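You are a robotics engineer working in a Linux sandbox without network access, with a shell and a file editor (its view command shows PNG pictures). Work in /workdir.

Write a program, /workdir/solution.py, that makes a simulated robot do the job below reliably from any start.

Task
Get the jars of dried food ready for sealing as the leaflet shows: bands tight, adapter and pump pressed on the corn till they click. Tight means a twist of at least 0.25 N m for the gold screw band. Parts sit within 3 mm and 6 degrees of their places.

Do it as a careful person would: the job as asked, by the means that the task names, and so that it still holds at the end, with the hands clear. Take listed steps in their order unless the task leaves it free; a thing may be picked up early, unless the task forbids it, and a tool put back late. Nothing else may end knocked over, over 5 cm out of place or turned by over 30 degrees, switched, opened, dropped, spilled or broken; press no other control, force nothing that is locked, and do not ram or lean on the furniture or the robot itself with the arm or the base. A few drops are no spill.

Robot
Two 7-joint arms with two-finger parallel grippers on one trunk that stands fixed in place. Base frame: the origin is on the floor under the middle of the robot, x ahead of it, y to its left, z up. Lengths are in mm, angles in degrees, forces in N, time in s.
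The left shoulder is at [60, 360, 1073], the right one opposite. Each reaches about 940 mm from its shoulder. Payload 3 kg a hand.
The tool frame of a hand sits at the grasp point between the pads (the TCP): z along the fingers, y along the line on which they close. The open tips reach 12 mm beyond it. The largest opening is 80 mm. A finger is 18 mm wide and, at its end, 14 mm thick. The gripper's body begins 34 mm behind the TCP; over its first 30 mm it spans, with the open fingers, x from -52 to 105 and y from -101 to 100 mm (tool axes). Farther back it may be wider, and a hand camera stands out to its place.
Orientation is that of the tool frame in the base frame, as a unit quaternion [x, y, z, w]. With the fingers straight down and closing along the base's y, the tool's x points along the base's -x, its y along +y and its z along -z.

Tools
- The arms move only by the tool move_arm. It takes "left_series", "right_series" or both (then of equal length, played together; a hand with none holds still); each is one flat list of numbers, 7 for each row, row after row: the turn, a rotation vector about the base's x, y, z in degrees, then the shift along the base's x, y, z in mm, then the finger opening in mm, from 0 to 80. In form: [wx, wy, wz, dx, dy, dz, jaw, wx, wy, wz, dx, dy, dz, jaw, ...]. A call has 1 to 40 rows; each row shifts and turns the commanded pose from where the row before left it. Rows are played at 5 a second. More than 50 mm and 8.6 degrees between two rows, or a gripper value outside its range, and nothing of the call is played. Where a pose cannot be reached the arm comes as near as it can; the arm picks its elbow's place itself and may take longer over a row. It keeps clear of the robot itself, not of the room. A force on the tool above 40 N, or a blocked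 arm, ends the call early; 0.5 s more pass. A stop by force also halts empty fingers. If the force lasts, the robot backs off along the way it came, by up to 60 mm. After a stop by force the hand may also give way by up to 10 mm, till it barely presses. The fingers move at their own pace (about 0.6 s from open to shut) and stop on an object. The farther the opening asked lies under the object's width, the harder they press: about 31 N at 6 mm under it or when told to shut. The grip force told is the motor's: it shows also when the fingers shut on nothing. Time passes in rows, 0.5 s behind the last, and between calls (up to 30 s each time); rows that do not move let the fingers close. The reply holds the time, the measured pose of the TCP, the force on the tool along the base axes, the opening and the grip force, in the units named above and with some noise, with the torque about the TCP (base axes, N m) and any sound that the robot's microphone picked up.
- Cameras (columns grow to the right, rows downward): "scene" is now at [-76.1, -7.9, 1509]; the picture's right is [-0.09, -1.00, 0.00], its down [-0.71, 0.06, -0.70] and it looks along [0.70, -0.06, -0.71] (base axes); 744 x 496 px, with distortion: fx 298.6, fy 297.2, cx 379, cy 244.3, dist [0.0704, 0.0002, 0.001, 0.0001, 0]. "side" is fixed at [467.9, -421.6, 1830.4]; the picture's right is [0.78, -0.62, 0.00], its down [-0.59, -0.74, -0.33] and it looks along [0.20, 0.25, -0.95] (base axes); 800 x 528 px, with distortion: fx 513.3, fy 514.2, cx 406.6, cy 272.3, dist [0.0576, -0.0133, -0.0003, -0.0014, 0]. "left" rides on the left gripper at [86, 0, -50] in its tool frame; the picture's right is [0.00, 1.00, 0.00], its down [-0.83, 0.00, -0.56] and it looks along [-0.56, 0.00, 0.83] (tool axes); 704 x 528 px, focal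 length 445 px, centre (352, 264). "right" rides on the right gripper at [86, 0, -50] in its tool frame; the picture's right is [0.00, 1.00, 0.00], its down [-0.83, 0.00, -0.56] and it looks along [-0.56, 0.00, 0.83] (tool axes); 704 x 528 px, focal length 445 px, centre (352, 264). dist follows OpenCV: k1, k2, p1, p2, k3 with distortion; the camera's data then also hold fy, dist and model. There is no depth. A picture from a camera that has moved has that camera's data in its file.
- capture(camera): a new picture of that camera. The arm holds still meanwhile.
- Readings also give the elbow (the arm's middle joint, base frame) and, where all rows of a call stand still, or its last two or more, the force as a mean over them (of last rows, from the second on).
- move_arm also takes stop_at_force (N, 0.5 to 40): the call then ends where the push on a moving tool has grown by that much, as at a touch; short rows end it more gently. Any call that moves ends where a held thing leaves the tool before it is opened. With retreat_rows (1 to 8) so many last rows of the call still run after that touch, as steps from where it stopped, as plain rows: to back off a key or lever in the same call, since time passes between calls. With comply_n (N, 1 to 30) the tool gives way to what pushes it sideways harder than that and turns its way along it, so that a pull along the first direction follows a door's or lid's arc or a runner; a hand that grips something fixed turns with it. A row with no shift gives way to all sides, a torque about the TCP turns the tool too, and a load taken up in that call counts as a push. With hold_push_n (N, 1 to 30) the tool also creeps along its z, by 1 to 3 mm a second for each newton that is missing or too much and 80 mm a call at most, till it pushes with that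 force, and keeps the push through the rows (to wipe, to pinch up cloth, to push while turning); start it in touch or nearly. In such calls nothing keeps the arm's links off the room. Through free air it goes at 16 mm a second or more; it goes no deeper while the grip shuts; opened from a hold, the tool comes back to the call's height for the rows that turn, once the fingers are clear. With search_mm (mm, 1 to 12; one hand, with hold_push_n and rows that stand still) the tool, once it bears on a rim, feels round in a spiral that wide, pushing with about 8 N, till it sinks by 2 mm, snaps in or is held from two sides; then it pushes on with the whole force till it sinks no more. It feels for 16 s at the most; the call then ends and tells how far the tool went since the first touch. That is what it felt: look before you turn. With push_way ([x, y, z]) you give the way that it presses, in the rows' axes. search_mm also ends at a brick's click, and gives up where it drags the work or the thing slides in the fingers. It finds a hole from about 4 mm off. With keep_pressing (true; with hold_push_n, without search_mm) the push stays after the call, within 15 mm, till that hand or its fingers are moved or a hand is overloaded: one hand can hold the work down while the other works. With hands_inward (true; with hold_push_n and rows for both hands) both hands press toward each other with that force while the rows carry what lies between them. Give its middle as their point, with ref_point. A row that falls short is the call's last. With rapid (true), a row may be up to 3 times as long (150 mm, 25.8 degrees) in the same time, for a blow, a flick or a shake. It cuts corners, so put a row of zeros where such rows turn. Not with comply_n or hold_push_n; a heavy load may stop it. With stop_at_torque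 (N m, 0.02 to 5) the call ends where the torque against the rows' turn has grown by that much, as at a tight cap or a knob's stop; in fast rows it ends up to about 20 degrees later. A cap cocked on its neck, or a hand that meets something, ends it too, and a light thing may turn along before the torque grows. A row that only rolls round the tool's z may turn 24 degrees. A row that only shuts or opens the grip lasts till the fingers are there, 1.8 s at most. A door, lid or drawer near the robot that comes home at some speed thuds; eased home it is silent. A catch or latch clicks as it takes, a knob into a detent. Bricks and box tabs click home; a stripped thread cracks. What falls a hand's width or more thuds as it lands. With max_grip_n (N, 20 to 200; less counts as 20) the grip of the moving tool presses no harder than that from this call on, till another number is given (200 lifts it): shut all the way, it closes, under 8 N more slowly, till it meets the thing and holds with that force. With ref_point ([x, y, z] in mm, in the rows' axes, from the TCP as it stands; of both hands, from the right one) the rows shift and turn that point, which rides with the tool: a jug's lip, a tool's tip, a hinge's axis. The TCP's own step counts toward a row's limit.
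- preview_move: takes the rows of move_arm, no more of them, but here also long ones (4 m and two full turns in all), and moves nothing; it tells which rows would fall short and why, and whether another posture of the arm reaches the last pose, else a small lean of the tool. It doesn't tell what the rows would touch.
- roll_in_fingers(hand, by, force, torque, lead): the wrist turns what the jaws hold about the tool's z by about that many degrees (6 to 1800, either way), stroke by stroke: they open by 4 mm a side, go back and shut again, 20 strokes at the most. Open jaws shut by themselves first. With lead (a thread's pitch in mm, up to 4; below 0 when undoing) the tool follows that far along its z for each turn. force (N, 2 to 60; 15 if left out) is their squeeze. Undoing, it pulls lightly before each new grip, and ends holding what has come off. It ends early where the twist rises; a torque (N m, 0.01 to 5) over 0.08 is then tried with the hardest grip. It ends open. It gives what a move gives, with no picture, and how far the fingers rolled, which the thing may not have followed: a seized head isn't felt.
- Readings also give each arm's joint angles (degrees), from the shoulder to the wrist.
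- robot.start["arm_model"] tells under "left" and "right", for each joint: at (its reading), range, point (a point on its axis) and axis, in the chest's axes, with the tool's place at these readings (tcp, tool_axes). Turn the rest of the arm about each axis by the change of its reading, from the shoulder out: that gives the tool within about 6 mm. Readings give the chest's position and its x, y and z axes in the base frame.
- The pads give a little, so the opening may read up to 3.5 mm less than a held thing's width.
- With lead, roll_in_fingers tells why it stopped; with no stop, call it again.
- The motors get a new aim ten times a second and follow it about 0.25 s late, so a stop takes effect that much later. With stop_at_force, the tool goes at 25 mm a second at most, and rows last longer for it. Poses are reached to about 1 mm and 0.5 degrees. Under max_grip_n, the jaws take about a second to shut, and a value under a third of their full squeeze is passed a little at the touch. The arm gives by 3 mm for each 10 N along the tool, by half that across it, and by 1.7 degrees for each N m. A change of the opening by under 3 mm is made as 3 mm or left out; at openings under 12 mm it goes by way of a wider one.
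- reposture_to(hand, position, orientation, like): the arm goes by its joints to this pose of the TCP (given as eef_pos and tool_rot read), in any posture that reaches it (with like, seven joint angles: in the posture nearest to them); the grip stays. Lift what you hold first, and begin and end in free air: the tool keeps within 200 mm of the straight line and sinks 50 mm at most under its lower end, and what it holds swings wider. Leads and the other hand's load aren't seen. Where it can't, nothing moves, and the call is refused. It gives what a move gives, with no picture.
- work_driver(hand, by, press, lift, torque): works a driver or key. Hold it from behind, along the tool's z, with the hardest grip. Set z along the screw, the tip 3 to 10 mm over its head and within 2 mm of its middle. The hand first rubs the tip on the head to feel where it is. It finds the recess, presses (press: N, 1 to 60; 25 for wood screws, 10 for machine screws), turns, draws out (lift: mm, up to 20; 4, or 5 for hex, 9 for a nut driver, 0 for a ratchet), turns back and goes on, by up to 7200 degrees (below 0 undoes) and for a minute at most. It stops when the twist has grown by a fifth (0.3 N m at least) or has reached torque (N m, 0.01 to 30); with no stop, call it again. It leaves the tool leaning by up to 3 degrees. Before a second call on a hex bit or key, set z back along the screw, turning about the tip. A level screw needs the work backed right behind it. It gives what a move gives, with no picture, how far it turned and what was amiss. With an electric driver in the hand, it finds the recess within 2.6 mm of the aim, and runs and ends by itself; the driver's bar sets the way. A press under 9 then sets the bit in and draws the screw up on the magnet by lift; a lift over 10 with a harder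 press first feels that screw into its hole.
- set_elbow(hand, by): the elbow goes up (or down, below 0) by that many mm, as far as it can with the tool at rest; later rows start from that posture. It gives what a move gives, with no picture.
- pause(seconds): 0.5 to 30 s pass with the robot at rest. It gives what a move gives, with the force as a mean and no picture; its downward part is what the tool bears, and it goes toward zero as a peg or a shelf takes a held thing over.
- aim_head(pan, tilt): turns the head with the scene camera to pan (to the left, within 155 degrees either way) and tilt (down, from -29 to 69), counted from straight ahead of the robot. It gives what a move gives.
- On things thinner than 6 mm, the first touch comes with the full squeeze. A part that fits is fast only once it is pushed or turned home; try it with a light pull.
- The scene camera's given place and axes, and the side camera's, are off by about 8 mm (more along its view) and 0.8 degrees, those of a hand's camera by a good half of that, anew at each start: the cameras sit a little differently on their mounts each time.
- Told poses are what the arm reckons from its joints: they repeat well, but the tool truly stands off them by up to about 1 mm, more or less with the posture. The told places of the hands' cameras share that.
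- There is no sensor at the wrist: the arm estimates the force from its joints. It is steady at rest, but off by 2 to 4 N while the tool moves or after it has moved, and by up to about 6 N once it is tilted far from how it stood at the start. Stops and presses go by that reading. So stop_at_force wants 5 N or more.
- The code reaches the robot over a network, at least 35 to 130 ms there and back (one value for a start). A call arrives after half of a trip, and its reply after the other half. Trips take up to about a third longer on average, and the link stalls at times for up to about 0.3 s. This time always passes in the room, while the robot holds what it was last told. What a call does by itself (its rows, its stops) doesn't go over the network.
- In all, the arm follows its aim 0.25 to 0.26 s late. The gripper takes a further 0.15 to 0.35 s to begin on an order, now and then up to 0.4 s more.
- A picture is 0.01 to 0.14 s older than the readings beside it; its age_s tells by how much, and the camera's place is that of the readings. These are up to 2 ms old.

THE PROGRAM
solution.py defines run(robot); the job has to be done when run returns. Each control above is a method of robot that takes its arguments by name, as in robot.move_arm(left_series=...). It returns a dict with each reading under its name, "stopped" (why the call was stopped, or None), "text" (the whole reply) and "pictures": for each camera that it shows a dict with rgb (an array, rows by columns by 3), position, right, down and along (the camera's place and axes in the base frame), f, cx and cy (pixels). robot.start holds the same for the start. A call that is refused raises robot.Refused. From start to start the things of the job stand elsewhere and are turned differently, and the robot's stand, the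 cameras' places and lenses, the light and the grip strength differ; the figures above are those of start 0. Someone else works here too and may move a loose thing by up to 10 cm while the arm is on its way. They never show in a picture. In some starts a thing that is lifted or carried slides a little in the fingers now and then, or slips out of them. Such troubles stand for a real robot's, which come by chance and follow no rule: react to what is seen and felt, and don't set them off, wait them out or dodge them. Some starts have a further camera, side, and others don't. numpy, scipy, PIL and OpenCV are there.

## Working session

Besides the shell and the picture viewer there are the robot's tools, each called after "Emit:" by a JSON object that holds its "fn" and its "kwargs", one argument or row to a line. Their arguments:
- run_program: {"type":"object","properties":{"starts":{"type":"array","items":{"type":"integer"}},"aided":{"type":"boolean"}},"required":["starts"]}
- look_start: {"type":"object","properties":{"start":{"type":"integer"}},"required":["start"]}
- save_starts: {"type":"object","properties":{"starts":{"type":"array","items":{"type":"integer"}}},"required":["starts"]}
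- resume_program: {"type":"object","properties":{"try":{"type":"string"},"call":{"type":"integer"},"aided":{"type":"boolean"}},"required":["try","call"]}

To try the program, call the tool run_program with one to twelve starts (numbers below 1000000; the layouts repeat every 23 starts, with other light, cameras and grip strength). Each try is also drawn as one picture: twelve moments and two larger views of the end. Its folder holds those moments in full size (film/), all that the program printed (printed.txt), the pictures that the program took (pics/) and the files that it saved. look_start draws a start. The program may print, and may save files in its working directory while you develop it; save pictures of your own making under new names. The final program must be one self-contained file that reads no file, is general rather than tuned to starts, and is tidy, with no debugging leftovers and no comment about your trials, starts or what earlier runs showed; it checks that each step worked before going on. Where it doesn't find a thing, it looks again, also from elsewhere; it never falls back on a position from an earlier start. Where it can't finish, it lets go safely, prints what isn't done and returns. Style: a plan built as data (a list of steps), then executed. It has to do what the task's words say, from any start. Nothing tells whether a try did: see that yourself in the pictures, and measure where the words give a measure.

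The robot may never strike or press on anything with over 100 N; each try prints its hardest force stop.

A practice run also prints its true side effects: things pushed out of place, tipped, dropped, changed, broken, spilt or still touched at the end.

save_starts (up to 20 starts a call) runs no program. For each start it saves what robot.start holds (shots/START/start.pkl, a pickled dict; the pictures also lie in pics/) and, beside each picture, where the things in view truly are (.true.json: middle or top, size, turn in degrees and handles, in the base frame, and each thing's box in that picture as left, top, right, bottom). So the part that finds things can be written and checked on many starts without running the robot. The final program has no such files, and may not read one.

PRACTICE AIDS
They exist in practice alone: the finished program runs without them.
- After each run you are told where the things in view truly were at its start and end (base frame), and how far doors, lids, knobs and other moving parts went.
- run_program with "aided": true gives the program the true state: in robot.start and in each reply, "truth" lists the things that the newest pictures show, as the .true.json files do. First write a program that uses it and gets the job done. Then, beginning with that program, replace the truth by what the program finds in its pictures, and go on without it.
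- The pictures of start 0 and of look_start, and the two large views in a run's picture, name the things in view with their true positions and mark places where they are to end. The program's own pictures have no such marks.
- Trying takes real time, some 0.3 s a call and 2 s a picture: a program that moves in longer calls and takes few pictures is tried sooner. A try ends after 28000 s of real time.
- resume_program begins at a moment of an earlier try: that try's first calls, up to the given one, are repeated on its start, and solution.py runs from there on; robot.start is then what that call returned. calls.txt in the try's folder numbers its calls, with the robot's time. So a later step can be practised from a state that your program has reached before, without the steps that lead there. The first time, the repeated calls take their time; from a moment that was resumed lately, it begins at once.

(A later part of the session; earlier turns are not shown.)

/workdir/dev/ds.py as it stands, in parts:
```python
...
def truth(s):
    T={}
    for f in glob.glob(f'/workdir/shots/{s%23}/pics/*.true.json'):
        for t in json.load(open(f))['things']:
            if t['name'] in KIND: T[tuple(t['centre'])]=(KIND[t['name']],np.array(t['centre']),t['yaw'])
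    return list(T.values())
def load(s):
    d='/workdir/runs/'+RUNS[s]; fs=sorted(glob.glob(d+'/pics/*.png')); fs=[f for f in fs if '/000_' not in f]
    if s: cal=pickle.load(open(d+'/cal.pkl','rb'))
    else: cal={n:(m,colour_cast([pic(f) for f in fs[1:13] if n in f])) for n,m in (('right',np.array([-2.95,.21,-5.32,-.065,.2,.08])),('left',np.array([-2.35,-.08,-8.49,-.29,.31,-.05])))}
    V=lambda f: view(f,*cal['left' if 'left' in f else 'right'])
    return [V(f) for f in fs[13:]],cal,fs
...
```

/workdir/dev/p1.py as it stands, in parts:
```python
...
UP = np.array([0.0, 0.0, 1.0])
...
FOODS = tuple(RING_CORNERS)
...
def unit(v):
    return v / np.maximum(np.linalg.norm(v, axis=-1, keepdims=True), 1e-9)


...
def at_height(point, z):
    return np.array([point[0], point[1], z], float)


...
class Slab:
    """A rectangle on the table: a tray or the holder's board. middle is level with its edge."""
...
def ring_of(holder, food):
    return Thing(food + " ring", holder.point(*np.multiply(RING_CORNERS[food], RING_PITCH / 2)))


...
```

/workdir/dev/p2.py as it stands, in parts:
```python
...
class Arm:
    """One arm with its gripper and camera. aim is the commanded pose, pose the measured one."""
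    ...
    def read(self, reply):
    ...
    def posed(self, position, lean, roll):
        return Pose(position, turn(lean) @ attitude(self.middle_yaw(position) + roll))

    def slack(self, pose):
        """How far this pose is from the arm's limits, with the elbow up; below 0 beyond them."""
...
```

View /workdir/start0/pics/000_side.png

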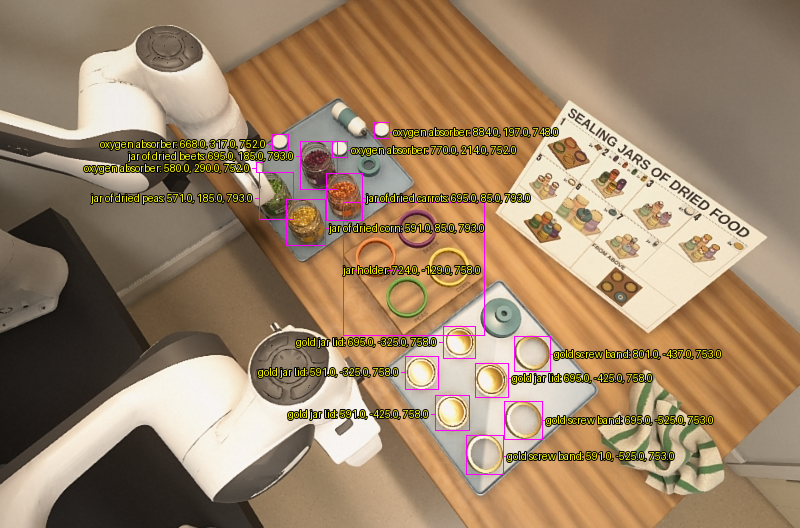

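View /workdir/dev/leaf.png

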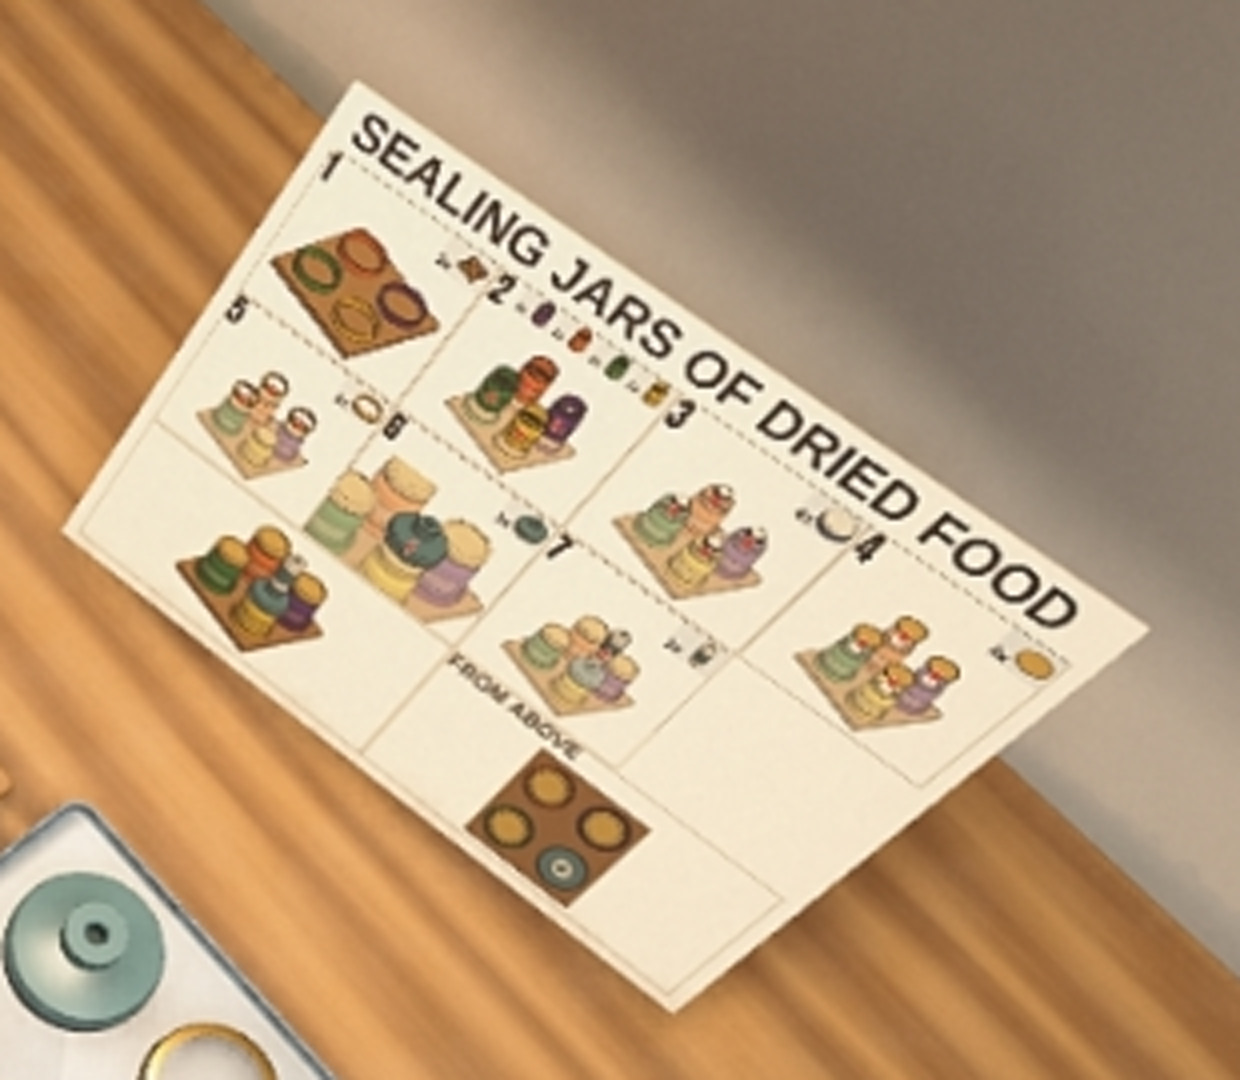

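```bash
cd /workdir; ls runs; ls runs/011_start5 runs/011_start5/pics | head -70; cat dev/t13.py; cat dev/t16.py; ls shots shots/0 shots/0/pics
```

```text
003_start0
004_start0
005_start0
006_start0
007_start0
008_start0
009_start0
010_start0
011_start1
011_start10
011_start13
011_start16
011_start19
011_start20
011_start22
011_start5
011_start7
011_start9
012_start9
013_start9
runs/011_start5:
cal.pkl
calls.txt
film
film.png
pics
printed.txt
solution.py

runs/011_start5/pics:
000_left.json
000_left.png
000_right.json
000_right.png
000_scene.json
000_scene.png
000_side.json
000_side.png
004_right.json
004_right.png
007_right.json
007_right.png
009_right.json
009_right.png
012_right.json
012_right.png
014_right.json
014_right.png
017_right.json
017_right.png
019_right.json
019_right.png
024_left.json
024_left.png
026_left.json
026_left.png
029_left.json
029_left.png
031_left.json
031_left.png
034_left.json
034_left.png
036_left.json
036_left.png
039_left.json
039_left.png
041_left.json
041_left.png
043_left.json
043_left.png
046_left.json
046_left.png
050_right.json
050_right.png
052_right.json
052_right.png
055_right.json
055_right.png
057_right.json
057_right.png
from ds import *
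from multiprocessing import Pool
def one(s):
    cv2.setNumThreads(1)
    vs,cal,fs=load(s); floors=grid(np.arange(400,1060,5),np.arange(-760,700,5),TABLE+TRAY).reshape(-1,3)
    ts=find_parts(vs,FOODS+('absorber','lid','band','adapter','stand','pump'),floors); tr=truth(s); o=f'{s}:'
    for k,c,_ in tr:
        if not any(t.kind==k and np.linalg.norm(t.middle-c)<6 for t in ts) and not(s in(1,16,22) and k in('lid','band')): o+=f' MISS {k}{c[:2]}'
    for t in ts:
        if t.kind in('adapter','stand') and t.edges>.8: continue
        if not any(t.kind==k and np.linalg.norm(t.middle-c)<6 for k,c,_ in tr): o+=f' {t.kind}{t.middle.astype(int)}{t.axis.round(1) if t.kind=="pump" else ""} {t.edges:.2f} {t.colour:.2f};'
    return o+' trays '+' '.join('%d,%d,%d(%dx%d)'%(*t.middle[:2],t.yaw,*t.half) for t in find_trays(vs,ts))
if __name__=='__main__': print(*Pool(2).map(one,RUNS),sep='\n')
from ds import *
P={0:(833,252,97),1:(816,154,95),5:(842,334,2),9:(845,363,-85),16:(871,170,82),19:(844,244,17),20:(943,236,-90),22:(889,188,-91)}
def graded(v,t):
    p,n=outline(v,t); h=(p-t.foot)@t.axis; e=edge_strength(v,v.project(p),n); m=(h<20)|(h>96); return (e/(e+2))[m].mean()
def dark(v,t):
    L=lambda h,r: np.median(sample(v.lab[...,0],v.project(t.at(h)+r*unit(v.place-t.at(h)-((v.place-t.at(h))@t.axis)*t.axis)+1.5*spokes(UP,6))))
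    return L(4,3)/L(30,19)
ims=[]
for s,(x,y,a) in P.items():
    vs,cal,fs=load(s); o=f'{s}: '
    if s==0: vs=vs[:4]+[view(f'../runs/004_start0/pics/{n}_left.png',CL,cal['left'][1]) for n in ('064','067','069')]
    for i,v in enumerate(vs):
        t=Thing('pump',np.array([x,y,764.1 if s!=20 else 759.7])-50*heading(a),heading(a))
        if sample(v.clear,v.project(t.skin())).mean()<.95: continue
        t=fit(v,slide_to_edges(v,t,3)); f=fit(v,slide_to_edges(v,Thing('pump',t.at(117),-t.axis),3))
        o+='e %.2f/%.2f g %.2f/%.2f d %.2f/%.2f | '%(t.edges,f.edges,graded(v,t),graded(v,f),dark(v,t),dark(v,f))
        if i==2:
            c=v.project(t.middle).astype(int); ims.append(draw(v,[t])[c[1]-80:c[1]+80,c[0]-80:c[0]+80])
    print(o)
tile(ims,4,2.2)
shots:
0
1
10
11
12
13
14
15
16
17
18
19
2
20
21
22
3
4
5
6
7
8
9

shots/0:
pics
start.pkl

shots/0/pics:
000_left.json
000_left.png
000_left.true.json
000_right.json
000_right.png
000_right.true.json
000_scene.json
000_scene.png
000_scene.true.json
000_side.json
000_side.png
000_side.true.json
```

```bash
cd /workdir/dev; cat > t17.py <<'E'
from ds import *
exec(open('p2.py').read()); exec(open('p3.py').read())
class R: pass
for s in range(23):
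    r=R(); r.start=pickle.load(open(f'../shots/{s}/start.pkl','rb')); L,Rr=Arm(r,'left'),Arm(r,'right')
    h=[t for f in glob.glob(f'/workdir/shots/{s}/pics/*.true.json') for t in json.load(open(f))['things'] if 'holder' in t['name']][0]
    tr=truth(s); fx=min(c[0] for k,c,_ in tr if k=='lid' or k in FOODS)
    def need(arm,lean,foods,z=870):
        for d in range(0,250,5):
            H=Slab(at_height(np.array(h['centre'])-[d,0,0],759),h['yaw']+90)
            ok=True
            for f in foods:
                p=at_height(ring_of(H,f).foot,z); sw=unit(np.cross(p-arm.shoulder,UP))
                ok&=arm.slack(arm.posed(p,lean*sw,0))>4
            if ok: return d
    print(s,np.array(h['centre'][:2]).astype(int),round(h['yaw']),'room',int(h['centre'][0]-fx),'R bands',need(Rr,0,['peas','carrots','beets']),'R all',need(Rr,0,FOODS),'L0/10/20/30',[need(L,a,FOODS) for a in (0,10,20,30)])
E
python t17.py
```

```text
0 [ 724 -129] -1 room 153 R bands 0 R all 0 L0/10/20/30 [145, 100, 60, None]
1 [ 738 -176] -87 room 166 R bands 0 R all 0 L0/10/20/30 [205, 155, 115, None]
2 [730 -65] -90 room 164 R bands 15 R all 15 L0/10/20/30 [95, 55, 15, None]
3 [ 709 -174] -84 room 120 R bands 0 R all 0 L0/10/20/30 [175, 125, 85, None]
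4 [698 -13] 176 room 128 R bands 15 R all 15 L0/10/20/30 [25, 0, 0, None]
5 [742  28] -97 room 130 R bands 85 R all 85 L0/10/20/30 [45, 5, 0, None]
6 [711 -22] -93 room 171 R bands 20 R all 20 L0/10/20/30 [45, 5, 0, None]
7 [729 -15] -84 room 83 R bands 40 R all 40 L0/10/20/30 [60, 20, 0, None]
8 [693 -29] -92 room 172 R bands 0 R all 0 L0/10/20/30 [35, 0, 0, None]
9 [729  35] -100 room 155 R bands 75 R all 75 L0/10/20/30 [25, 0, 0, None]
10 [ 765 -159] -89 room 136 R bands 10 R all 10 L0/10/20/30 [215, 165, 125, None]
11 [685 -70] -84 room 94 R bands 0 R all 0 L0/10/20/30 [55, 15, 0, None]
12 [757 -74] -177 room 167 R bands 35 R all 35 L0/10/20/30 [130, 90, 50, None]
13 [ 817 -123] -90 room 185 R bands 75 R all 75 L0/10/20/30 [230, 185, 145, None]
14 [740 -66] -176 room 145 R bands 25 R all 25 L0/10/20/30 [110, 65, 30, None]
15 [740 -67] -94 room 171 R bands 25 R all 25 L0/10/20/30 [105, 65, 25, None]
16 [ 775 -177] -95 room 134 R bands 20 R all 20 L0/10/20/30 [245, 195, 150, None]
17 [620 -68] -176 room 29 R bands 0 R all 0 L0/10/20/30 [0, 0, 0, None]
18 [767 -93] -90 room 136 R bands 40 R all 40 L0/10/20/30 [155, 110, 75, None]
19 [730 -70] -80 room 89 R bands 5 R all 5 L0/10/20/30 [100, 60, 20, None]
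20 [ 712 -120] -7 room 179 R bands 0 R all 0 L0/10/20/30 [125, 75, 40, None]
21 [ 663 -117] -85 room 77 R bands 0 R all 0 L0/10/20/30 [75, 25, 0, None]
22 [ 821 -160] -176 room 200 R bands 65 R all 65 L0/10/20/30 [None, 225, 185, None]
```

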